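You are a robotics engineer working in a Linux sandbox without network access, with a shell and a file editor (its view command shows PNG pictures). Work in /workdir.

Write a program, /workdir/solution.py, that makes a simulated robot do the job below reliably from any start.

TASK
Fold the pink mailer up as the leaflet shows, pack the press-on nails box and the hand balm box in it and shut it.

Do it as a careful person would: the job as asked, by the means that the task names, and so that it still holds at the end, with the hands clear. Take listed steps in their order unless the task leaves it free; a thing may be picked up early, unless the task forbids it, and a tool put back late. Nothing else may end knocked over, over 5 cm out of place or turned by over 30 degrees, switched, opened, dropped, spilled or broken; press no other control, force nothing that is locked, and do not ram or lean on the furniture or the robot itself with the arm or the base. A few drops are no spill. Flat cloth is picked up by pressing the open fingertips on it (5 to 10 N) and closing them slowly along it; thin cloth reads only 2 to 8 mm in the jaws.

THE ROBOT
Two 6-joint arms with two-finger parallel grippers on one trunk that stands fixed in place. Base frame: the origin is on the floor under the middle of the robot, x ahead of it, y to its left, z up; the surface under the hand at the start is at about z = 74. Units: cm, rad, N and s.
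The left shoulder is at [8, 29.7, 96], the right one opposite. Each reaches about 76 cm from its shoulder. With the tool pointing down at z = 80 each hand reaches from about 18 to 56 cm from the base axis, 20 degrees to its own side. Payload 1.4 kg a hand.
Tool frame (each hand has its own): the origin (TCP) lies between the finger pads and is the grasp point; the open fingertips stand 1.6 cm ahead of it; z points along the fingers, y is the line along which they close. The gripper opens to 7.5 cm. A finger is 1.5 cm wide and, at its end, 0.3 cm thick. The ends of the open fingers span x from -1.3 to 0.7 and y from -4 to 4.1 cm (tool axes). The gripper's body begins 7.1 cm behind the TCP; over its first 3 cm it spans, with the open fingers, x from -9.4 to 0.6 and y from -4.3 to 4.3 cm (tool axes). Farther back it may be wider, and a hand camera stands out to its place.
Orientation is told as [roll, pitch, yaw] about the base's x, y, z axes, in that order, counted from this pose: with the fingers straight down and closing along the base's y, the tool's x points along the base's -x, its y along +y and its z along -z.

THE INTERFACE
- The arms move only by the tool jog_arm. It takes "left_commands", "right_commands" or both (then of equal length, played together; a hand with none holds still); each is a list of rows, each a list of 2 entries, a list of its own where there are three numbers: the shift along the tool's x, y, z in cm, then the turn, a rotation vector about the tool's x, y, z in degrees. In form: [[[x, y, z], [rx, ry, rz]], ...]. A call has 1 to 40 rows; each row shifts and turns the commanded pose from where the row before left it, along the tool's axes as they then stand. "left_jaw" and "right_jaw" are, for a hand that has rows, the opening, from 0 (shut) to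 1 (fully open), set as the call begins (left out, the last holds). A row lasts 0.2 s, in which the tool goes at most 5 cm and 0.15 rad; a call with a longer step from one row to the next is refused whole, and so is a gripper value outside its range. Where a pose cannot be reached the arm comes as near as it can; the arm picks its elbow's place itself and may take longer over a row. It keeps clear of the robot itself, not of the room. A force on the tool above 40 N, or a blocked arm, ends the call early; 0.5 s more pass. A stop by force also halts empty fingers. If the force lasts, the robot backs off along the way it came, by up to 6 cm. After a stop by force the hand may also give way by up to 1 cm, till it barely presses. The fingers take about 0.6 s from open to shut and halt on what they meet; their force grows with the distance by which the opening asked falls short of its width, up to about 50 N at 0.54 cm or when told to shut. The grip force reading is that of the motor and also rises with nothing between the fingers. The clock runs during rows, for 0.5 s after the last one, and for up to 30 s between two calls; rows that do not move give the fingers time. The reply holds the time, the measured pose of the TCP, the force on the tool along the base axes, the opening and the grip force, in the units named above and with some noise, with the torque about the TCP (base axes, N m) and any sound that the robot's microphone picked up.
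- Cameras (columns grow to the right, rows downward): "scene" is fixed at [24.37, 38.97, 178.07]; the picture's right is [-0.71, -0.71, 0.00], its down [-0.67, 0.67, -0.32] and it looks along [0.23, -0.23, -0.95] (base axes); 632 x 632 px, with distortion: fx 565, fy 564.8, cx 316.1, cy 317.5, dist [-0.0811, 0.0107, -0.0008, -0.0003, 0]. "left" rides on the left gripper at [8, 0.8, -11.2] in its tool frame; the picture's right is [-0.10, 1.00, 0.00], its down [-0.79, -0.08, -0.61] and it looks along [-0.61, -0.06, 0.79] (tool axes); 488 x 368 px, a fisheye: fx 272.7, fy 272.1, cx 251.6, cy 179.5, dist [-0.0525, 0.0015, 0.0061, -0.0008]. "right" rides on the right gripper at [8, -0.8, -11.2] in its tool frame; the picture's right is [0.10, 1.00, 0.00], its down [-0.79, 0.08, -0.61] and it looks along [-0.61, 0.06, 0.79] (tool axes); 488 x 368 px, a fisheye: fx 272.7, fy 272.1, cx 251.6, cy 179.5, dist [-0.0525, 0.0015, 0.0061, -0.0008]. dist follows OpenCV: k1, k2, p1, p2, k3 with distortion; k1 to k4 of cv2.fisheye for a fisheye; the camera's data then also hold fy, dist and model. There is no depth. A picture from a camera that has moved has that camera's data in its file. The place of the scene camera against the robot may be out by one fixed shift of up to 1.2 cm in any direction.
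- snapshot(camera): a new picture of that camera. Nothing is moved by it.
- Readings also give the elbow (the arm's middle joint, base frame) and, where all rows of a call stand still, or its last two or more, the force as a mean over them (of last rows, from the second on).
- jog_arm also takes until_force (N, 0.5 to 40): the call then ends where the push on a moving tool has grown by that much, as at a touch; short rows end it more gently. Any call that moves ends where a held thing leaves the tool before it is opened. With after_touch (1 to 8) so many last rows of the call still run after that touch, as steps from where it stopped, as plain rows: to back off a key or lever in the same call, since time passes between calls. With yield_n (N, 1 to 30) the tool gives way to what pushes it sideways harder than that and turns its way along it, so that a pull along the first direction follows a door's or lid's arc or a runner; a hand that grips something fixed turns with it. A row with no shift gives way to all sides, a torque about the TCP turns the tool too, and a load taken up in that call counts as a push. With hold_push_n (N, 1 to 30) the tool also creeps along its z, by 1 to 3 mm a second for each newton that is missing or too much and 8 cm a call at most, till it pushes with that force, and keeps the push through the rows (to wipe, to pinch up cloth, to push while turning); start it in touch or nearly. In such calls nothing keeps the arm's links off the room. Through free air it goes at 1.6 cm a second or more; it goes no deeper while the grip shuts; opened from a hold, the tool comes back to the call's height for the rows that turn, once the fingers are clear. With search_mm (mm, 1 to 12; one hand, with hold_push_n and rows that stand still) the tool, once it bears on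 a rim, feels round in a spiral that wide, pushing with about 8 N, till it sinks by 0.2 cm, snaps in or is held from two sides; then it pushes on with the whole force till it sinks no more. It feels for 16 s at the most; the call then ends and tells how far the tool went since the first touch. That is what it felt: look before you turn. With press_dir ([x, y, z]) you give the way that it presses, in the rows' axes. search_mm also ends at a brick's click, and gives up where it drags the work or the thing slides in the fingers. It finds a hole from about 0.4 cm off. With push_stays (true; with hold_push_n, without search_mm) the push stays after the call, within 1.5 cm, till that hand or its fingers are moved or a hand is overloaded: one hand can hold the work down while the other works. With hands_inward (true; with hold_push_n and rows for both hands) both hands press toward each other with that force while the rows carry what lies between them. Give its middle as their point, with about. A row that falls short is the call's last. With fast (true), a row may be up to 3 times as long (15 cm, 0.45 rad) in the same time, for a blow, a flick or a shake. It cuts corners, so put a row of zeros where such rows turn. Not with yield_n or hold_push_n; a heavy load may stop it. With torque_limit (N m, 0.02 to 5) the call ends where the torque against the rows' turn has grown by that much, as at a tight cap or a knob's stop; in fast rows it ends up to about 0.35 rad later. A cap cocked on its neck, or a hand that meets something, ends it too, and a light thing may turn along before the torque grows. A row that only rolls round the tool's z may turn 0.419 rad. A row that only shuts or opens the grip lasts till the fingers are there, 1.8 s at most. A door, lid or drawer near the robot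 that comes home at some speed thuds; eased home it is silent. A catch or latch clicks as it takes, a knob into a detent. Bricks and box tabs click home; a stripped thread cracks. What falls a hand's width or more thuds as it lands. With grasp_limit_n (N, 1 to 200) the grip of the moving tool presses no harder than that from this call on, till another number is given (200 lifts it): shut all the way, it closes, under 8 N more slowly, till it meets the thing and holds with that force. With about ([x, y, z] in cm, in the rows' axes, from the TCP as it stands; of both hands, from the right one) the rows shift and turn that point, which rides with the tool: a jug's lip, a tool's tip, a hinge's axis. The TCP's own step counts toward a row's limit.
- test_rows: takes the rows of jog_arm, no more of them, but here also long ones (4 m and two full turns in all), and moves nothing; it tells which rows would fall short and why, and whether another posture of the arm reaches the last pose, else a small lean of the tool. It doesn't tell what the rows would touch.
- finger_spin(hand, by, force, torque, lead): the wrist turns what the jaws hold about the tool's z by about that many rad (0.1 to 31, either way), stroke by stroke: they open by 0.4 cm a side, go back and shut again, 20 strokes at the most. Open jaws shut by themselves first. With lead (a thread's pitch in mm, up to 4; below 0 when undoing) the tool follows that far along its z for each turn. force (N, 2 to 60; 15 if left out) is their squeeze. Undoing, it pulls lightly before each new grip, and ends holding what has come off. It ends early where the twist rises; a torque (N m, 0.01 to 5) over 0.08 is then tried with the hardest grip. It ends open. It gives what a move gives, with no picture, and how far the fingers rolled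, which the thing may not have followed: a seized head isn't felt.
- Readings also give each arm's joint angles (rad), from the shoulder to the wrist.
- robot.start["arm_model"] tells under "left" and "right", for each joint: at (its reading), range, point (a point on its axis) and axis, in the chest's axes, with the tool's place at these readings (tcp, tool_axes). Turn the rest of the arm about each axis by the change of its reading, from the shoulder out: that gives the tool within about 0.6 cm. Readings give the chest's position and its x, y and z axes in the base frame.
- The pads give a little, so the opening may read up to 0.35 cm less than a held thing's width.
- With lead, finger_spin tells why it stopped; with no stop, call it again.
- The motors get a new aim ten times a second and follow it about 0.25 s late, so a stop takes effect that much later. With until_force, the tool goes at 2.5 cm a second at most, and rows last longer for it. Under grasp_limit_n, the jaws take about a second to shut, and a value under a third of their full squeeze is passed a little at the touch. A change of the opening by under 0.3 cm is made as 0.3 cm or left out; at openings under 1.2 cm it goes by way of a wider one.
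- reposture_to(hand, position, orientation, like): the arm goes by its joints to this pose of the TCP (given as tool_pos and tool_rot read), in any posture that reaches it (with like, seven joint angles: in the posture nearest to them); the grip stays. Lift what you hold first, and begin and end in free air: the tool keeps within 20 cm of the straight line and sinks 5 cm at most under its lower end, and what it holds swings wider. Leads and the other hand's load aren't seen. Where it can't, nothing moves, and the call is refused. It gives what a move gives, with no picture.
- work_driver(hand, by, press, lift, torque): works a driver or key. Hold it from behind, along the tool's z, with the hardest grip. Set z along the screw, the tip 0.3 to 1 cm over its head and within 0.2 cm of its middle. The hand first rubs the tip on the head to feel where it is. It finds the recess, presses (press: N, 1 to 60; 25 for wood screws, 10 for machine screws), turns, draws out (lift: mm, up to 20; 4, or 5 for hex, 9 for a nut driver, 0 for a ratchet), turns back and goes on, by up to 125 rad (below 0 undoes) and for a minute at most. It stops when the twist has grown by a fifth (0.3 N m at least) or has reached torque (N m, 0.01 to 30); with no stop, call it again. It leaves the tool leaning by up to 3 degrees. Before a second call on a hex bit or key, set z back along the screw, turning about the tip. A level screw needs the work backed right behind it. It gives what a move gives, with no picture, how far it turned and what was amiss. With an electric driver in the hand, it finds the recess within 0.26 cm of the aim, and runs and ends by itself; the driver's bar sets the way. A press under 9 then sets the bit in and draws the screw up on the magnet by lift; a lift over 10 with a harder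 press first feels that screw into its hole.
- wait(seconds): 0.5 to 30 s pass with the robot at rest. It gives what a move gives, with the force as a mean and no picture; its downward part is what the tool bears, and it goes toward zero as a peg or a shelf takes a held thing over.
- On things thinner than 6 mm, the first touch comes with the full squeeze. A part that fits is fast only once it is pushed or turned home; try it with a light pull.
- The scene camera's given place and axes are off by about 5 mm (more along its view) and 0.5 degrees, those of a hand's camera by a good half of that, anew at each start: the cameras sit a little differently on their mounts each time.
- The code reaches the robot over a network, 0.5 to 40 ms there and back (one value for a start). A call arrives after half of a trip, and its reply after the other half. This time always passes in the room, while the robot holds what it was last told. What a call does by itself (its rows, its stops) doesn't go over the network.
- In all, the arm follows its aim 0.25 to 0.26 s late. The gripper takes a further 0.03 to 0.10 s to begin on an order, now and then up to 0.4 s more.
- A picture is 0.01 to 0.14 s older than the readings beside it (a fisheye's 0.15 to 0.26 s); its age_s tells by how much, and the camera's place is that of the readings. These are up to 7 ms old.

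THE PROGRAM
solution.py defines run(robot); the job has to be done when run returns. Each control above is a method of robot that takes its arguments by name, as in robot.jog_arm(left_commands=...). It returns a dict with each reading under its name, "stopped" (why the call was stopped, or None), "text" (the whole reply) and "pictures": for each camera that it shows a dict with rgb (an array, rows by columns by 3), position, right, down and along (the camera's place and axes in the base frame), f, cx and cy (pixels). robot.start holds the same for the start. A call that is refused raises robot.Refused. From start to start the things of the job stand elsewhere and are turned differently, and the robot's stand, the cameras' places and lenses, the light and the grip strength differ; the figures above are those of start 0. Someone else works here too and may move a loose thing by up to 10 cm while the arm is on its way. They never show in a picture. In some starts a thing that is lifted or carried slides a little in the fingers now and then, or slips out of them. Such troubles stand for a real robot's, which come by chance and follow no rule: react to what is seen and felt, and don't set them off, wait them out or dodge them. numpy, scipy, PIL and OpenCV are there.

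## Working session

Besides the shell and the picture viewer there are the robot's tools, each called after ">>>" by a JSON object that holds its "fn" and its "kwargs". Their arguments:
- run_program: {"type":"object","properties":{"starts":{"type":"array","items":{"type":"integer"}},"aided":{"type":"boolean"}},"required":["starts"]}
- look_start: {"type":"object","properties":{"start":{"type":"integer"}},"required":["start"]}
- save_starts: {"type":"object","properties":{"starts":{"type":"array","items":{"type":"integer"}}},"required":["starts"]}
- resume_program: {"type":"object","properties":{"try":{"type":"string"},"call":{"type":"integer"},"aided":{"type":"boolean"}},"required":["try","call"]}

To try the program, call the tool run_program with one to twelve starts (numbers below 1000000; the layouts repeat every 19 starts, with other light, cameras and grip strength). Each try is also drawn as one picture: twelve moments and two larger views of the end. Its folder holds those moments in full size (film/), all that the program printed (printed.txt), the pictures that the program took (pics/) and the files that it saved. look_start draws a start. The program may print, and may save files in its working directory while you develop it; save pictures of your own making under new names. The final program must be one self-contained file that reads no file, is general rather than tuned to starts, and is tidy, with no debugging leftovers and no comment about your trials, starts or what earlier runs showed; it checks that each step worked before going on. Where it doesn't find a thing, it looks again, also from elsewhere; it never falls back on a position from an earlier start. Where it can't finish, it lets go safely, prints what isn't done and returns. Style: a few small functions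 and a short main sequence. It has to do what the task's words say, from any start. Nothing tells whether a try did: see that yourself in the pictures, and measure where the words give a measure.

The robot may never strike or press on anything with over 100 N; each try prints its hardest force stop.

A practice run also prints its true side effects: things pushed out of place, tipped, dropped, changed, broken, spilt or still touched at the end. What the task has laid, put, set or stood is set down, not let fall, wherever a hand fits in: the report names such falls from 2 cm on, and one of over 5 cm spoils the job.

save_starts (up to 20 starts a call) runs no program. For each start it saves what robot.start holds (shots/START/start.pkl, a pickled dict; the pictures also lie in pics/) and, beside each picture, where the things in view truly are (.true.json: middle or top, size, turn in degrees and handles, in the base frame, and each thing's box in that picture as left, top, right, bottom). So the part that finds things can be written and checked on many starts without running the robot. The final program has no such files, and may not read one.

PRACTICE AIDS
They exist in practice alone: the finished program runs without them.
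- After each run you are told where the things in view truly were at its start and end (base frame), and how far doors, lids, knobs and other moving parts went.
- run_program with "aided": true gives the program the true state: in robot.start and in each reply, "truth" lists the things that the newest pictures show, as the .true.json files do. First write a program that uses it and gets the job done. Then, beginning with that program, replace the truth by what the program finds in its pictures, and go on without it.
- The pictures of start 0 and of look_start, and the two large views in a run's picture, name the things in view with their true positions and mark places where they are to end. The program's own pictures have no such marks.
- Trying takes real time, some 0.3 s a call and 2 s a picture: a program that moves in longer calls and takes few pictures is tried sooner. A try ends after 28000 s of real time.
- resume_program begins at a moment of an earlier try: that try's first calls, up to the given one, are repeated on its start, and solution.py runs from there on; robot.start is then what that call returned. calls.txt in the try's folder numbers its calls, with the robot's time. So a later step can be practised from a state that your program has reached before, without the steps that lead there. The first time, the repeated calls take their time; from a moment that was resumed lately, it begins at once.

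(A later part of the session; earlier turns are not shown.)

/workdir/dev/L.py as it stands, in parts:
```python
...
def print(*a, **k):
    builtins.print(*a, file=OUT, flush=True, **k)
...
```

```bash
cd /workdir; sed -n 860,1295p solution.py
```

```text
    if job.pinch(hand):
        job.go(hand, [pushing(hand, job.arms.where(hand), -press * Z)])
    return job.holds_card(hand)


def swing_flap(job, hand, panel, height, lean, force, first, *angles):
    """Turn an upright flap right round with one finger and pinch it to its wall, so that it springs back to square.
    Returns the width of that pinch."""
    def at(angle, gap=4.5):
        radius = np.interp(abs(angle), (20, 90, 120, 177), (3.4, 3.1, 2.6, 2))
        point = height * np.sign(frame[2, 0]), radius * cos(angle), radius * sin(angle)
        axes = leaning(lean, job.shape["yaw"] + 90 - 90 * SIDE[hand] + np.interp(angle, (70, 130), (twist, 3)))
        return pose(axes, apply(frame, point) - axes @ (TIP + gap / 2 * Y * np.sign(axes[:, 1] @ frame[:3, 2])))

    frame, twist, away = panel_frames({**job.shape, panel: 0})[panel], 6, pose(p=-(3 + 3.5 * cos(lean)) * Z)
    while twist < 24 and job.arms.room(hand, at(first) @ away, at(20), at(70) @ away) < 8:
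        twist += 2
    job.travel({hand: at(first) @ away}, {hand: 4.5})
    job.go(hand, [at(first)])
    job.sweep(hand, [(at(a), force * frame[:3, :3] @ turn(X, a - 5) @ Z) for a in (*angles, 78, 101, 124)], tolerance=0.8)
    job.go(hand, [pushing(hand, at(177, 0), -0.5 * force * frame[:3, 1])], 0, hold=2)
    job.arms.wait(3.5)
    width = job.arms.opening(hand)
    job.go(hand, [at(angle) for angle in (120, 105, 90, 70)] + [at(70) @ away], 4.5)
    return width


def swung_in(job, panel, width):
    """Whether a flap is folded: two layers were pinched or, where the pinch was too shallow to tell, it looks square."""
    if 0.35 < width < 1.15:
        job.shape[panel] = 99
        job.inspect()
        return True
    job.inspect(panel)
    return 0.27 < width < 1.15 and job.shape[panel] > 80


def fold_front_ear(job, hand):
    panel, other = hand + " front ear", OTHER[hand]
    width = swing_flap(job, hand, panel, 3.35, 32, 1, -95, -14, 9, 32, 55) if hold_front(job, other, 6.2, 3) else 0
    job.release(other, 3)
    return swung_in(job, panel, width)


def swing_held(job, hand, panel, angle, push=0, press=0):
    """Turn a panel that a hand holds to an angle, pushing along the way and pressing down (N)."""
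    hinge, start = panel_frames(job.shape)[panel], job.arms.where(hand)
    path = [hinge @ pose(turn(X, a)) @ inv(hinge) @ start for a in np.linspace(0, angle - job.shape[panel], 12)]
    job.go(hand, [pushing(hand, T, push * unit(np.cross(hinge[:3, 0], (T - hinge)[:3, 3])) - press * Z) for T in path[1:]])
    job.shape[panel] = angle


def raise_back(job):
    """Turn the back wall up by its left ear, as far as one grip allows. True if it is upright; the ear is then still held."""
    ear = panel_frames({**job.shape, "left back ear": 92})["left back ear"]
    grip = pose(leaning(-8, job.shape["yaw"] - 90), apply(ear, (3.6, 3.4, 0)))
    job.travel({"left": raised(grip, 6.5)}, {"left": 4})
    pin(job, "right", leaning(30, 0), (4.3, 0, CARD), 14, 0)
    job.go("left", [grip])
    if job.pinch("left"):
        swing = min(65, 81 - job.shape["back"])
        swing_held(job, "left", "back", job.shape["back"] + swing, push=2.5)
        if job.shape["back"] > 77:
            job.watch("right", "back")
        if swing + 88.5 - job.shape["back"] < 71:
            swing_held(job, "left", "back", 88.5, press=4)
            return True
        job.arms.wait(3)
    if job.holds_card("left"):
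        swing_held(job, "left", "back", 0.63 * job.shape["back"] - 10)
    job.release("left", 2.5)
    job.go("left", [job.arms.where("left") @ pose(p=-6 * Z)])
    job.inspect("back")
    return False


def back_stands(job, hand):
    """Look with a hand's camera whether the back wall is upright; a locked side wall keeps it so."""
    job.watch(hand, None if job.shape["left rim"] else "back")
    return 84 < job.shape["back"] < 91.5


def hold_side(job, hand):
    """Take the mailer over by pinching one side, which keeps the back wall up and the mailer from turning."""
    if not back_stands(job, hand):
        job.release("left", 3.5)
        job.inspect("back")
        insist("the back wall would not stand", 6, raise_back, job)
    grip = job.tip(leaning(35, -90), (8.6 * SIDE[hand], 0.8, 0.9))
    job.travel({hand: raised(grip, 6.5)}, {hand: 4.5})
    job.go(hand, [raised(grip, 1), grip], speed=10)
    job.release(OTHER[hand] if job.pinch(hand) else hand, 3.5)
    return job.holds_card(hand)


def carry(job, hand, x, y):
    """Slide the mailer, held by one side, to a place square to the robot. True if it is there and still held."""
    if not job.holds_card(hand):
        insist(f"the mailer's {hand} side could not be held", 3, hold_side, job, hand)
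    if not back_stands(job, OTHER[hand]):
        job.release(hand, 3.5)
        return False
    start = job.arms.where(hand)
    end = flat_pose(x, y, -88) @ inv(mailer_frame(job.shape)) @ start
    job.go(hand, [start, raised(start, 0.4), raised(end, 0.4), end, raised(end, -0.3)], speed=10)
    end = job.arms.where(hand)
    job.go(hand, [pushing(hand, end, -6 * Z, apply(inv(end), (x, y, TABLE)))])
    job.shape.update(x=x, y=y, yaw=-88)
    job.watch(OTHER[hand])
    return job.holds_card(hand) and norm((job.shape["x"] - x, job.shape["y"] - y)) < 2


def roll_side(job, hand):
    """Push a side flap upright, roll the hand about its outer fingertip so that the inner one breaks the rim's crease,
    and pinch the doubled wall flat near its foot. True if it is between the fingers."""
    def at(out, up, roll, lean=33):
        return job.tip(turn(Y, s * roll) @ leaning(lean, -90), (s * (HALF_LENGTH + out), -0.4, up), -s * gap / 2)

    def press_on(T, push, press):
        job.arms.move({hand: [job.push(hand, T, (-s * push, 0, -press))], other: [job.push(other, held, (s * push, 0, -6))]}, 10)

    s, gap, other = SIDE[hand], 3.3, OTHER[hand]
    held = job.arms.where(other)
    job.travel({hand: at(14, 4, 45, 10)}, {hand: gap})
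    job.go(hand, [at(7, 5.2, 50, 20), at(2, 5.1, 50)], speed=10)
    for roll, push, press in ((50, 4.5, 1.5), (35, 4.5, 3), (18, 3.5, 4.5), (0, 2.5, 5.5)):
        press_on(at(0, 5.1, roll), push, press)
    if job.place_of(hand)[2] < 6.2:
        press_on(at(0.4, 2.8, 0), 0, 3)
        job.arms.wait(3)
        for _ in range(4):
            job.go(hand, [pushing(hand, job.tip(leaning(24, -90), (s * (HALF_LENGTH - 1), -1.2, 1.4)), -2 * Z)], gap)
            if job.pinch(hand) and job.arms.opening(hand) > 0.65:
                return True
            if job.arms.opening(hand) < 1:
                break
    job.release(hand, gap)
    job.go(hand, [raised(job.arms.where(hand), 7 - job.place_of(hand)[2]), at(7, 6, 50, 20), at(14, 4, 45, 10)])
    return False


def seat_tabs(job, hand):
    """Ease the pinch on a doubled wall and draw it down. True once its tabs have clicked into their slots."""
    start = job.arms.where(hand)
    for grip in (7.9, 10, 6, 12):
        job.go(hand, [job.arms.where(hand)], 0, hold=1, grasp_limit_n=grip)
        for press in (9, 13, 17, 21):
            job.go(hand, [pushing(hand, start, -press * Z)], speed=8)
            if "click" in job.arms.heard:
                job.go(hand, [pose(start[:3, :3], job.arms.where(hand)[:3, 3])], 0, grasp_limit_n=200)
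                return True
        job.release(hand, 2)
        job.go(hand, [start])
        job.pinch(hand)
    return False


def fold_side(job, hand, y):
    outer, other = hand + " outer", OTHER[hand]
    insist("the mailer could not be moved", 4, carry, job, other, 38.5, y)
    if job.shape[outer] < 25:
        fold_over(job, hand, Crease(job, outer, (10, 28), 35, 4), 1, 94)
        job.watch(hand, outer)
    job.arms.heard = ""
    if job.shape[outer] < 25 or not roll_side(job, hand):
        return False
    if not seat_tabs(job, hand):
        raise Trouble(f"the {hand} wall's tabs would not click home")
    job.shape.update({f"{hand} {panel}": 90 for panel in ("outer", "rim", "inner", "front ear", "back ear")}, front=90, back=90)
    job.release(other, 3.5)
    return True


def fold_mailer(job):
    set_out_blank(job)
    for panel in ("right inner", "right back ear", "left inner", "left back ear", "front"):
        lift_edge(job, panel)
    job.inspect()
    insist("the front wall would not stand", 4, fold_front, job)
    for hand in HANDS:
        insist(f"the {hand} front ear would not fold in", 4, fold_front_ear, job, hand)
    for hand in HANDS:
        insist(f"the {hand} back ear would not fold in", 4, fold_back_ear, job, hand)
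    insist("the back wall would not stand", 6, raise_back, job)
    for hand, y in (("left", job.shape["y"]), ("right", min(job.shape["y"] + 3, 23))):
        insist(f"the {hand} wall would not fold", 5, fold_side, job, hand, y)
    insist("the mailer could not be moved", 4, carry, job, "right", 34, 15)
    job.release("right", 3.5)
    job.inspect()


# ---------------------------------------------------------------- packing

BOX_HEIGHT, BOARD = 1.7, 0.8


class Box:
    """One of the cartons: its looks and where it lies."""

    def __init__(self, name, colour, length, width):
        self.name, self.colour, self.length, self.width = name, colour, length, width
        self.edge = along_outline(np.array([(1, 1), (-1, 1), (-1, -1), (1, -1)]) * (length / 2, width / 2))
        self.frame = None

    def faces(self, frame):
        return [apply(frame, self.edge + z * Z) for z in np.linspace(0, BOX_HEIGHT, 4)]


def support(job, view, place):
    """The height of what a carton lies on at a place: the mailer's contents, the board or the table."""
    if (np.abs(apply(inv(mailer_frame(job.shape)), (*place, 0))[:2]) < (HALF_LENGTH, HALF_DEPTH)).all():
        return TABLE + job.filled
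    near = norm(GRID[..., :2] - place, axis=2) < 5.5
    wood, grey = (view.from_above(mask)[near].sum() for mask in (view.masks["wood"], view.masks["grey"] & ~view.masks["black"]))
    return TABLE + BOARD * (grey > wood)


def see_box(job, box, camera):
    """Look for a carton within the right hand's reach. True if it was found."""
    view = job.eyes.look(camera)
    patch = view.masks[box.colour] | view.masks["white"]
    blobs = cv2.connectedComponents((distance_to(patch) < 2).astype(np.uint8))[1]
    patch &= np.isin(blobs, blobs[opened(view.masks[box.colour], 3)])
    evidence = view.from_above(patch * (1 - 0.3 * view.masks["white"]), TABLE + 2)
    evidence, in_reach = evidence - cv2.blur(evidence, (35, 35)), norm((GRID - shoulder("right"))[..., :2], axis=2) < 74
    score, *place = best_match(evidence, in_reach, lambda yaw: box.faces(flat_pose(0, 0, yaw))[:1], range(0, 180, 5))
    if score < 0.45:
        return False
    z = support(job, view, place[:2])
    numbers, misses = fit([Outline(view, patch, ~view.masks["black"])],
                          lambda numbers: [(box.faces(flat_pose(*(place + numbers), z)), view.frame)], [1.5, 1.5, 10])
    box.frame = flat_pose(*(place + numbers), z)
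    return (misses < 2.5).sum() > max(25, 0.4 * len(misses))


def grasp_pose(job, box):
    """The pose that takes a carton across its middle and can also set it down in the mailer; None if out of reach."""
    yaw = turn_vector(box.frame[:3, :3])[2]
    for lean in range(24, 37, 3):
        poses = [pose(axes, box.frame[:3, 3] + 0.25 * Z - axes @ TIP) for axes in (leaning(lean, yaw), leaning(lean, yaw + 180))]
        best = max(poses, key=lambda T: job.arms.room("right", raised(T, 3)))
        if job.arms.room("right", raised(best, 3)) > 6:
            return best


def hover_pose(job, box):
    grasp = grasp_pose(job, box)
    return reaching("right", box.frame[:3, 3] + 9 * Z, 15) if grasp is None else grasp @ pose(p=-9 * Z)


def find_box(job, box):
    """Find a carton and bring the right hand over it for a close look."""
    for spot in (None, (28, -52), (40, -30), (45, -10)):
        if spot:
            job.travel({"right": reaching("right", (*spot, TABLE + 18), 10)}, {"right": OPEN})
        seen = see_box(job, box, "scene") or see_box(job, box, "right")
        for _ in range(4 * seen):
            before = box.frame
            job.travel({"right": hover_pose(job, box)}, {"right": OPEN})
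            job.arms.wait(0.5)
            if not see_box(job, box, "right"):
                break
            if norm((box.frame - before)[:2, 3]) < 2.5:
                return
    raise Trouble(f"the {box.name} was not found")


def turn_box(job, box):
    """Hook one end of a far carton and pull it round, so that the carton points more toward the shoulder."""
    ends = [apply(box.frame, (end * (box.length / 2 - 1.2), 0, 0.8)) for end in (1, -1)]
    end = min(ends, key=lambda point: norm(point - shoulder("right")))
    out = box.frame[:3, 1] * np.sign(box.frame[:3, 1] @ (end - shoulder("right")))
    behind, pulled = (reaching("right", end + out * (box.width / 2 + step), 25) for step in (2.2, -4.5))
    job.travel({"right": raised(behind, 4)}, {"right": 0})
    job.go("right", [raised(behind, 1), behind, pulled, between(pulled, behind, 0.2), raised(between(pulled, behind, 0.2), 4)], speed=6)


def bring_box(job, box):
    """Take a carton and set it down in the middle of the mailer, unless it is lost on the way."""
    def over(u, height):
        return job.tip(leaning(lean, 0), (u, -0.25 - 2 * (height > 8), height))

    def held():
        return abs(job.arms.opening("right") - box.width) < 0.7

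    grasp = grasp_pose(job, box)
    lean = np.degrees(np.arccos(-grasp[2, 2]))
    job.go("right", [raised(grasp, 3), raised(grasp, 1), raised(grasp, 0.4), grasp], speed=10)
    job.go("right", [], 0, hold=2, grasp_limit_n=7.9)
    if held():
        job.go("right", [raised(grasp, 3), raised(grasp @ pose(p=-5 * Z), 4), over(23, 9)])
        job.track(["scene", "left"])
    if held():
        job.go("right", [over(0, 9)])
    if held():
        job.go("right", [over(0, 6)] + landing("right", over(0, job.filled + 0.25), 1), speed=8)
        job.release("right", box.width + 0.6)
        job.go("right", [over(0, 6), over(0, 10)], speed=10)
    job.go("right", [], OPEN, hold=2, grasp_limit_n=200)


def packed(job, box):
    corners = apply(inv(mailer_frame(job.shape)) @ box.frame, box.edge)
    return (np.abs(corners[:, :2] - (0, 0.5)) < (7.6, 5.3)).all()


def pack(job, box):
    """One attempt to get a carton into the mailer. True if it is then seen to lie there."""
    job.travel({"right": job.lookout("right", 6)}, {"right": OPEN})
    find_box(job, box)
    if grasp_pose(job, box) is None:
        turn_box(job, box)
        return False
    bring_box(job, box)
    job.track(CAMERAS)
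    return see_box(job, box, "right") and packed(job, box)


def pack_boxes(job):
    job.watch("left")
    for box in (Box("press-on nails box", "purple", 9.5, 5.2), Box("hand balm box", "green", 10.0, 4.0)):
        insist(f"the {box.name} would not go in", 12, pack, job, box)
        job.filled += BOX_HEIGHT
    job.inspect()


# ---------------------------------------------------------------- shutting

def twist_wing(job, hand):
    """Take a wing from above and turn it well forward, so that it stays half folded. True if it was held throughout."""
    panel, away = hand + " wing", pose(p=-7 * Z)
    axes = leaning(39, job.shape["yaw"] + 90 - SIDE[hand] * (90 + job.shape[panel]))
    grip = pose(axes, apply(panel_frames(job.shape)[panel], (-6.4 * SIDE[hand], 2.8, 0)) - axes @ TIP)
    job.travel({hand: grip @ away}, {hand: 4.5})
    job.go(hand, [grip])
    if job.pinch(hand):
        swing_held(job, hand, panel, 108)
        job.arms.wait(3)
        swing_held(job, hand, panel, 62)
    held = job.holds_card(hand)
    job.release(hand, 4.5)
    job.go(hand, [job.arms.where(hand) @ away, grip @ away])
    return held


def fold_wing(job, hand):
    panel, other = hand + " wing", OTHER[hand]
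    ready = hold_front(job, other, 3.5, 14) and twist_wing(job, hand)
    width = swing_flap(job, hand, panel, 4, 56, 2.5, 32) if ready else 0
    job.release(other, 3)
    return swung_in(job, panel, width)


def bend_tuck(job):
    """Take the tuck flap from the right and twist it over, leaning the lid back to spare the wrist."""
    def at(angle):
        axes = aim((-cos(22), -sin(22), 0), -Y)
        lid = np.interp(angle, (45, 102), (job.shape["lid"], -25))
        return panel_frames({**job.shape, "lid": lid, "tuck": angle})["tuck"] @ pose(axes, (5.2, 2.6, 0) - axes @ TIP)

    away, bent = pose(p=-10 * Z), False
    if hold_front(job, "left", 2.5, 12):
        job.travel({"right": job.tip(leaning(56, 0), (17, 4, 11))}, {"right": 6})
        job.go("right", [at(0) @ away, at(0) @ away, at(0)])
        if job.pinch("right"):
            job.go("right", [at(angle) for angle in range(0, 103, 17)])
            job.arms.wait(3.5)
            bent = job.holds_card("right") and norm(turn_vector((inv(at(102)) @ job.arms.where("right"))[:3, :3])) < 15
            job.go("right", [at(angle) for angle in (80, 65, 50)])
            job.shape["tuck"] = 52
        job.release("right", 3)
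        job.go("right", [job.arms.where("right") @ away])
    job.release("left", 3)
    job.inspect()
    return bent


def fork(job, y, z, pitch, press=3, side=0.0):
    """The left hand astride the lid's edge: one fingertip for the tuck flap, one for the lid."""
    return pushing("left", job.tip(turn(X, pitch) @ leaning(28, 180), (0, y, z), side), -press * Z, TIP + side * Y)


def tuck_in(job):
    """Lower the fork until the tuck flap is bent under the lid, then swing the two down as one, behind the front wall."""
    edge = HALF_DEPTH - LID * sin(job.shape["lid"])
    job.go("left", [raised(job.arms.where("left"), 12), fork(job, edge + 0.9, 23, 0, 0)], 6)
    for y, z, pitch, gap in ((edge + 0.9, 20.4, -9, 6), (edge - 3.5, 16.5, -20, 6), (2.5, 14, -20, 6), (2.4, 10.1, -20, 5.2)):
        job.go("left", [fork(job, y, z, pitch)], gap, speed=6)
    job.go("left", [pushing("left", job.arms.where("left"), -5 * Z)], 4.7)
    _, y, z = job.place_of("left", -2.35)
    job.shape["lid"] = np.degrees(np.arctan2(HALF_DEPTH - y, z - 6)) - 19
    swing_held(job, "left", "lid", 75, press=3)


def close_lid(job):
    """Tuck the lid in and press it home. True if it stays shut."""
    job.go("right", [job.lookout("right", 6)])
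    tuck_in(job)
    radius = norm(job.place_of("left", 2.35) - (0, HALF_DEPTH, 6))
    for lid, pitch, gap, press in ((76, 15, 5.2, 3), (80, 5, 6.2, 3), (91, -4, 6.2, 4), (91, -4, 6.2, 9)):
        job.go("left", [fork(job, HALF_DEPTH - radius * sin(lid), 6.1 + radius * cos(lid), pitch, press, gap / 2)], gap, speed=6)
    job.arms.wait(3.5)
    job.shape.update(lid=90, tuck=90)
    job.go("left", [job.arms.where("left"), fork(job, 0, 20, 0, 0)], speed=6)
    job.go("left", [raised(job.lookout("left"), 9)])
    job.inspect("lid")
    return job.shape["lid"] > 72


def shut_mailer(job):
    for hand in HANDS:
        insist(f"the {hand} wing would not fold in", 4, fold_wing, job, hand)
    insist("the tuck flap would not bend", 3, bend_tuck, job)
    insist("the lid would not stay shut", 3, close_lid, job)


# ---------------------------------------------------------------- main sequence

def let_go(job):
    """Open both hands and draw them back from whatever they touch."""
    for hand in HANDS:
        job.release(hand, min(OPEN, job.arms.opening(hand) + 2.5))
        job.go(hand, [job.arms.where(hand) @ pose(p=-8 * Z)], speed=8)


def run(robot):
    job = Job(robot)
    to_do = {"folded": fold_mailer, "packed": pack_boxes, "shut": shut_mailer}
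    try:
        for name, stage in list(to_do.items()):
            stage(job)
            del to_do[name]
        print("The mailer is folded, packed and shut.")
    except (Trouble, robot.Refused) as trouble:
        let_go(job)
        print(f"The mailer is not {', not '.join(to_do)}: {trouble}.")
```

```bash
cd /workdir; for d in runs/083_*; do echo "== $d $(wc -l < $d/calls.txt)"; cat $d/printed.txt; grep -inE "stop|left the|thud|held" $d/calls.txt | cut -c1-220 | head -8; done; head -5 runs/083_start384/calls.txt | cut -c1-250; ls runs/083_start380/pics | grep png | tail -32 | tr '\n' ' '
```

```text
== runs/083_start380 513
The mailer is folded, packed and shut.
== runs/083_start382 510
The mailer is folded, packed and shut.
== runs/083_start383 587
The mailer is folded, packed and shut.
== runs/083_start384 517
The mailer is folded, packed and shut.
== runs/083_start386 496
The mailer is folded, packed and shut.
== runs/083_start387 522
The mailer is folded, packed and shut.
== runs/083_start389 508
The mailer is folded, packed and shut.
== runs/083_start390 499
The mailer is folded, packed and shut.
== runs/083_start391 494
The mailer is folded, packed and shut.
== runs/083_start393 495
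The mailer is folded, packed and shut.
== runs/083_start395 512
The mailer is folded, packed and shut.
== runs/083_start398 529
The mailer is folded, packed and shut.
1 2.0 s reposture_to
2 2.9 s reposture_to
3 2.9 s snapshot
4 3.8 s snapshot
5 8.5 s jog_arm
393_left.png 396_scene.png 400_right.png 404_scene.png 405_left.png 412_scene.png 413_left.png 414_right.png 415_right.png 418_scene.png 422_right.png 426_scene.png 427_left.png 434_scene.png 435_left.png 436_right.png 437_right.png 440_scene.png 441_left.png 442_right.png 472_scene.png 473_left.png 474_right.png 504_scene.png 505_left.png 506_right.png 527_scene.png 528_left.png 529_right.png 548_scene.png 549_left.png 550_right.png 
```

```bash
cd /workdir; cat > /tmp/m.py <<'E'
import glob,os,cv2,numpy as np
tiles=[]
for d in sorted(glob.glob('runs/083_*')):
    n=sorted(int(os.path.basename(f)[:3]) for f in glob.glob(d+'/pics/*_right.png'))
    after=[k for k in n if k-1 in n]
    print(d,after)
    for k in after:
        im=cv2.imread(f'{d}/pics/{k:03d}_right.png')
        im=cv2.resize(im,(325,245))
        cv2.putText(im,f'{d[-3:]} #{k}',(4,18),0,0.6,(0,255,255),2)
        tiles.append(im)
while len(tiles)%6: tiles.append(np.zeros_like(tiles[0]))
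cv2.imwrite('v/packed083.png',np.vstack([np.hstack(tiles[i:i+6]) for i in range(0,len(tiles),6)]))
E
python3 /tmp/m.py
```

```text
runs/083_start380 [415, 437]
runs/083_start382 [412, 434]
runs/083_start383 [486, 508]
runs/083_start384 [405, 438]
runs/083_start386 [398, 420]
runs/083_start387 [425, 447]
runs/083_start389 [410, 432]
runs/083_start390 [399, 421]
runs/083_start391 [396, 418]
runs/083_start393 [397, 419]
runs/083_start395 [386, 409, 435]
runs/083_start398 [431, 453]
```

View /workdir/v/packed083.png

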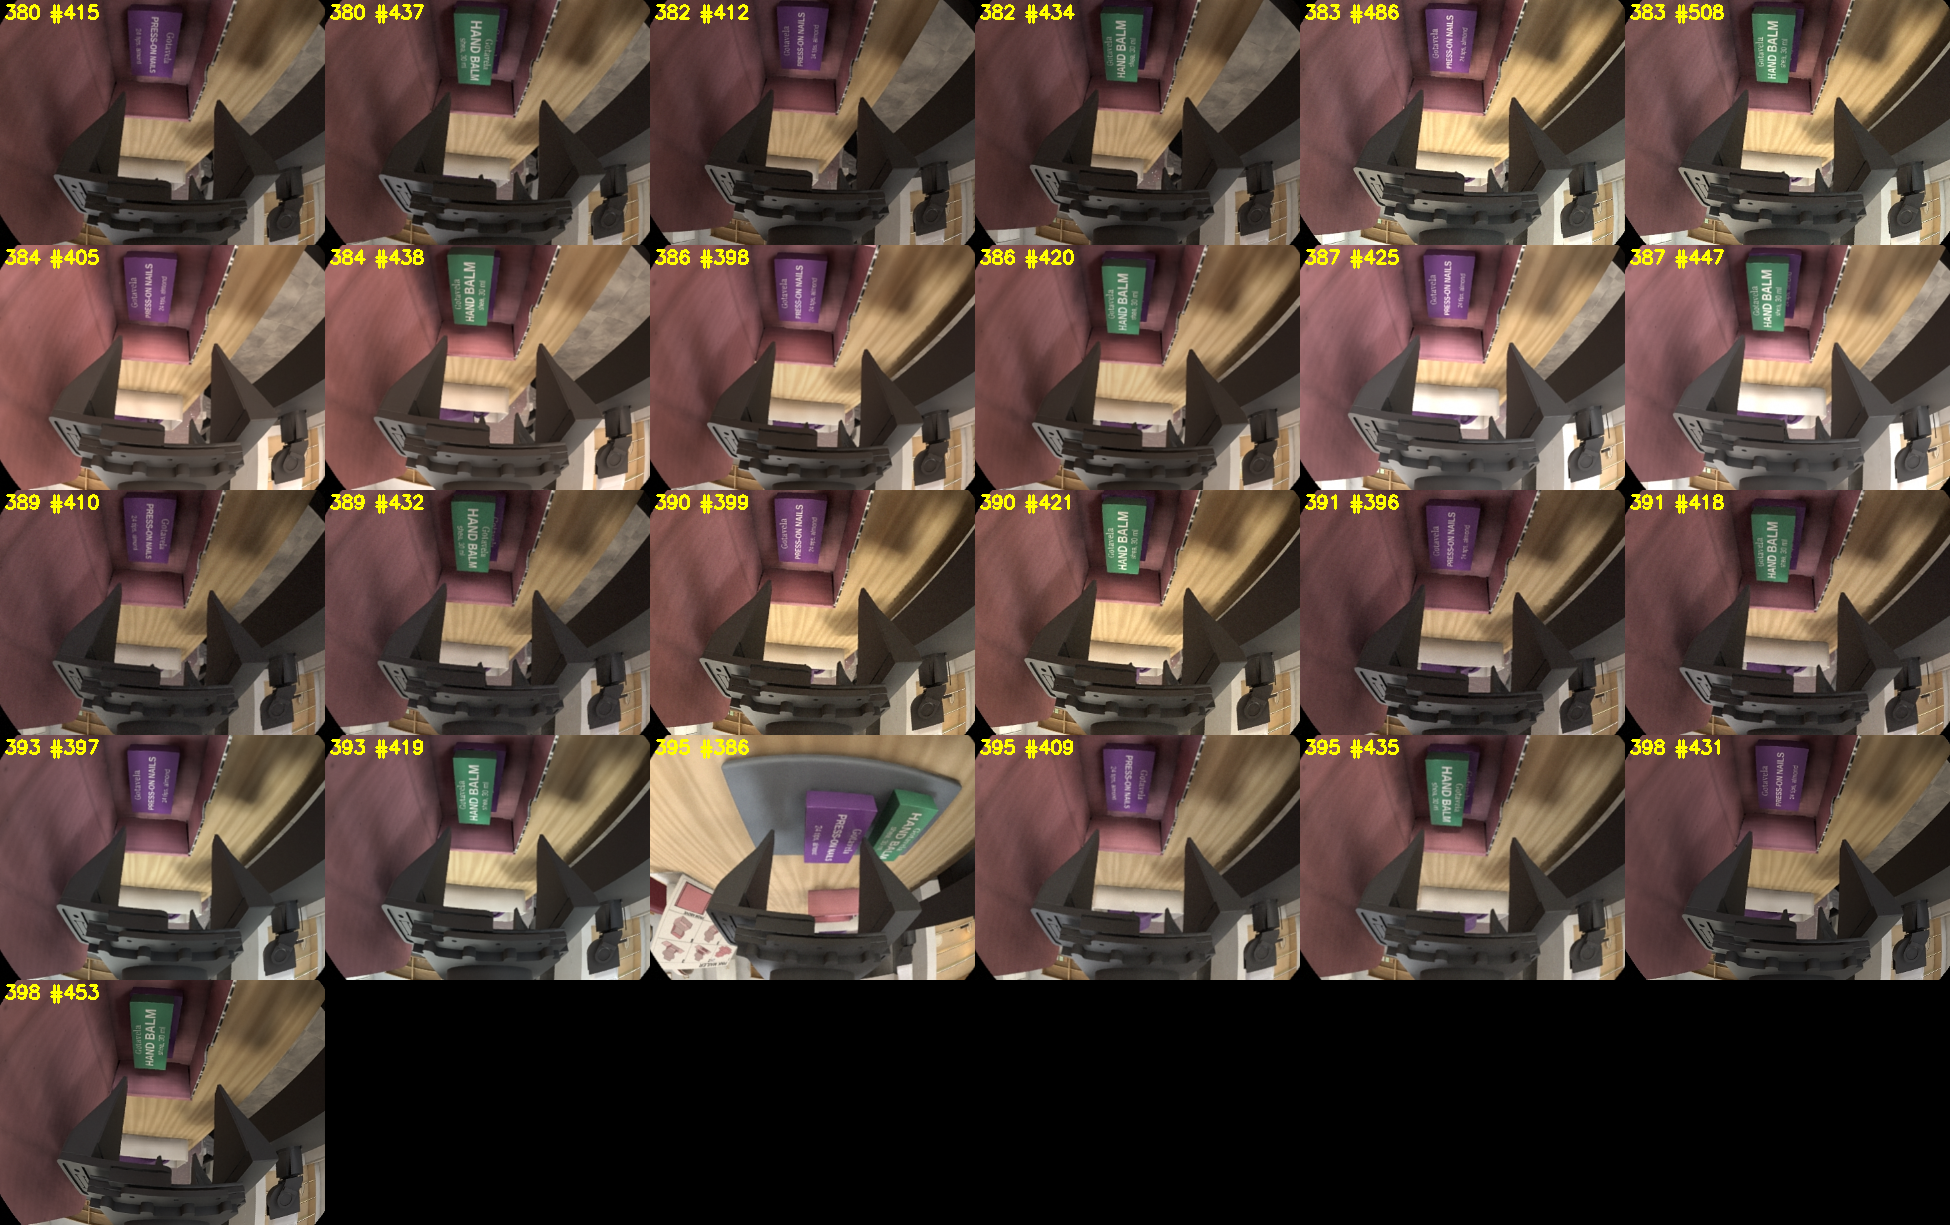

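```bash
cd /workdir; cat > /tmp/m2.py <<'E'
import glob,os,cv2,numpy as np
def sheet(files,out,cols,size):
    tiles=[]
    for f in files:
        im=cv2.resize(cv2.imread(f),size)
        cv2.putText(im,f.split('/')[1][-3:]+' '+os.path.basename(f)[:-4],(4,18),0,0.6,(0,255,255),2)
        tiles.append(im)
    while len(tiles)%cols: tiles.append(np.zeros_like(tiles[0]))
    cv2.imwrite(out,np.vstack([np.hstack(tiles[i:i+cols]) for i in range(0,len(tiles),cols)]))
sheet([sorted(glob.glob(d+'/pics/*_right.png'))[-1] for d in sorted(glob.glob('runs/083_*'))],'v/end083.png',4,(430,324))
sheet([f for f in sorted(glob.glob('runs/083_start384/pics/*.png')) if 405<int(os.path.basename(f)[:3])<432],'v/b384.png',4,(430,360))
for s in (383,384,386,380):
    print(s,' '.join(os.path.basename(f)[:5].replace('_','') for f in sorted(glob.glob(f'runs/083_start{s}/pics/*.png'))))
E
python3 /tmp/m2.py; for s in 380 383 384; do echo $s; grep -n reposture runs/083_start$s/calls.txt | cut -d: -f2 | tr '\n' ';'; echo; done
```

```text
383 000l 000r 000s 003s 006s 011l 012s 016s 019s 024l 028s 031s 036l 040s 043s 048l 052s 055s 060l 064s 067s 072l 076s 079s 083l 086l 087r 089l 090r 092l 093r 094s 098l 109l 119l 129l 140l 149s 150l 151r 180s 181l 182r 206s 207l 208r 232s 233l 234r 258s 259l 260r 282s 283l 284r 306s 307l 308r 326s 327l 328r 340s 341r 345s 346r 356s 357l 362s 363l 377s 378l 400s 401r 406s 407r 421s 422r 444s 445l 450s 451l 457s 458l 459r 462s 463l 466s 467r 471r 475s 476l 483s 484l 485r 486r 489s 493r 497s 498l 505s 506l 507r 508r 511s 512l 513r 543s 544l 545r 575s 576l 577r 597s 598l 599r 618s 619l 620r
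384 000l 000r 000s 003s 004s 008s 012s 015s 019s 022s 025l 026r 028l 029r 031l 032r 033s 037r 049l 060l 071l 082l 092s 093l 094r 119s 120l 121r 146s 147l 148r 173s 174l 175r 198s 199l 200r 223s 224l 225r 243s 244l 245r 258s 259r 263s 264r 274s 275l 280s 281l 296s 297l 319s 320r 325s 326r 341s 342r 364s 365l 370s 371l 377s 378l 379r 382s 383l 386s 390r 394s 395l 402s 403l 404r 405r 408s 412r 419s 423r 427s 428l 435s 436l 437r 438r 441s 442l 443r 473s 474l 475r 505s 506l 507r 527s 528l 529r 549s 550l 551r
386 000l 000r 000s 003s 004s 008s 012s 014l 015r 018l 019r 021l 022r 023s 027l 038l 049l 060l 072l 082s 083l 084r 111s 112l 113r 139s 140l 141r 166s 167l 168r 191s 192l 193r 216s 217l 218r 237s 238l 239r 252s 253r 257s 258r 268s 269l 274s 275l 290s 291l 313s 314r 319s 320r 335s 336r 357s 358l 363s 364l 370s 371l 372r 375s 376l 379s 383r 387s 388l 395s 396l 397r 398r 401s 405r 409s 410l 417s 418l 419r 420r 423s 424l 425r 455s 456l 457r 487s 488l 489r 510s 511l 512r 531s 532l 533r
380 000l 000r 000s 003s 004s 008s 012s 016s 018l 019r 022l 023r 025l 026r 027s 031r 043l 054l 064s 065l 066r 070l 081l 093l 102s 103l 104r 129s 130l 131r 157s 158l 159r 184s 185l 186r 209s 210l 211r 234s 235l 236r 254s 255l 256r 269s 270r 274s 275r 285s 286l 291s 292l 307s 308l 330s 331r 336s 337r 351s 352r 374s 375l 380s 381l 387s 388l 389r 392s 393l 396s 400r 404s 405l 412s 413l 414r 415r 418s 422r 426s 427l 434s 435l 436r 437r 440s 441l 442r 472s 473l 474r 504s 505l 506r 527s 528l 529r 548s 549l 550r
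380
1 1.8 s reposture_to;2 2.9 s reposture_to;
383
1 1.9 s reposture_to;2 2.8 s reposture_to;4 4.3 s reposture_to;5 5.0 s reposture_to;7 6.5 s reposture_to;8 7.2 s reposture_to;15 22.8 s reposture_to;16 24.6 s reposture_to;18 26.0 s reposture_to;19 26.8 s reposture_to;25 42.2 s reposture_to;26 44.0 s reposture_to;28 45.4 s reposture_to;29 46.2 s reposture_to;35 61.5 s reposture_to;36 63.3 s reposture_to;38 64.8 s reposture_to;39 65.5 s reposture_to;45 80.9 s reposture_to;46 82.7 s reposture_to;48 84.2 s reposture_to;49 84.9 s reposture_to;55 100.2 s reposture_to;56 102.0 s reposture_to;58 103.5 s reposture_to;59 104.2 s reposture_to;65 119.9 s reposture_to;66 121.7 s reposture_to;68 123.2 s reposture_to;69 124.0 s reposture_to;
384
1 2.0 s reposture_to;2 2.9 s reposture_to;11 23.1 s reposture_to;12 24.8 s reposture_to;17 37.5 s reposture_to;18 39.2 s reposture_to;
```

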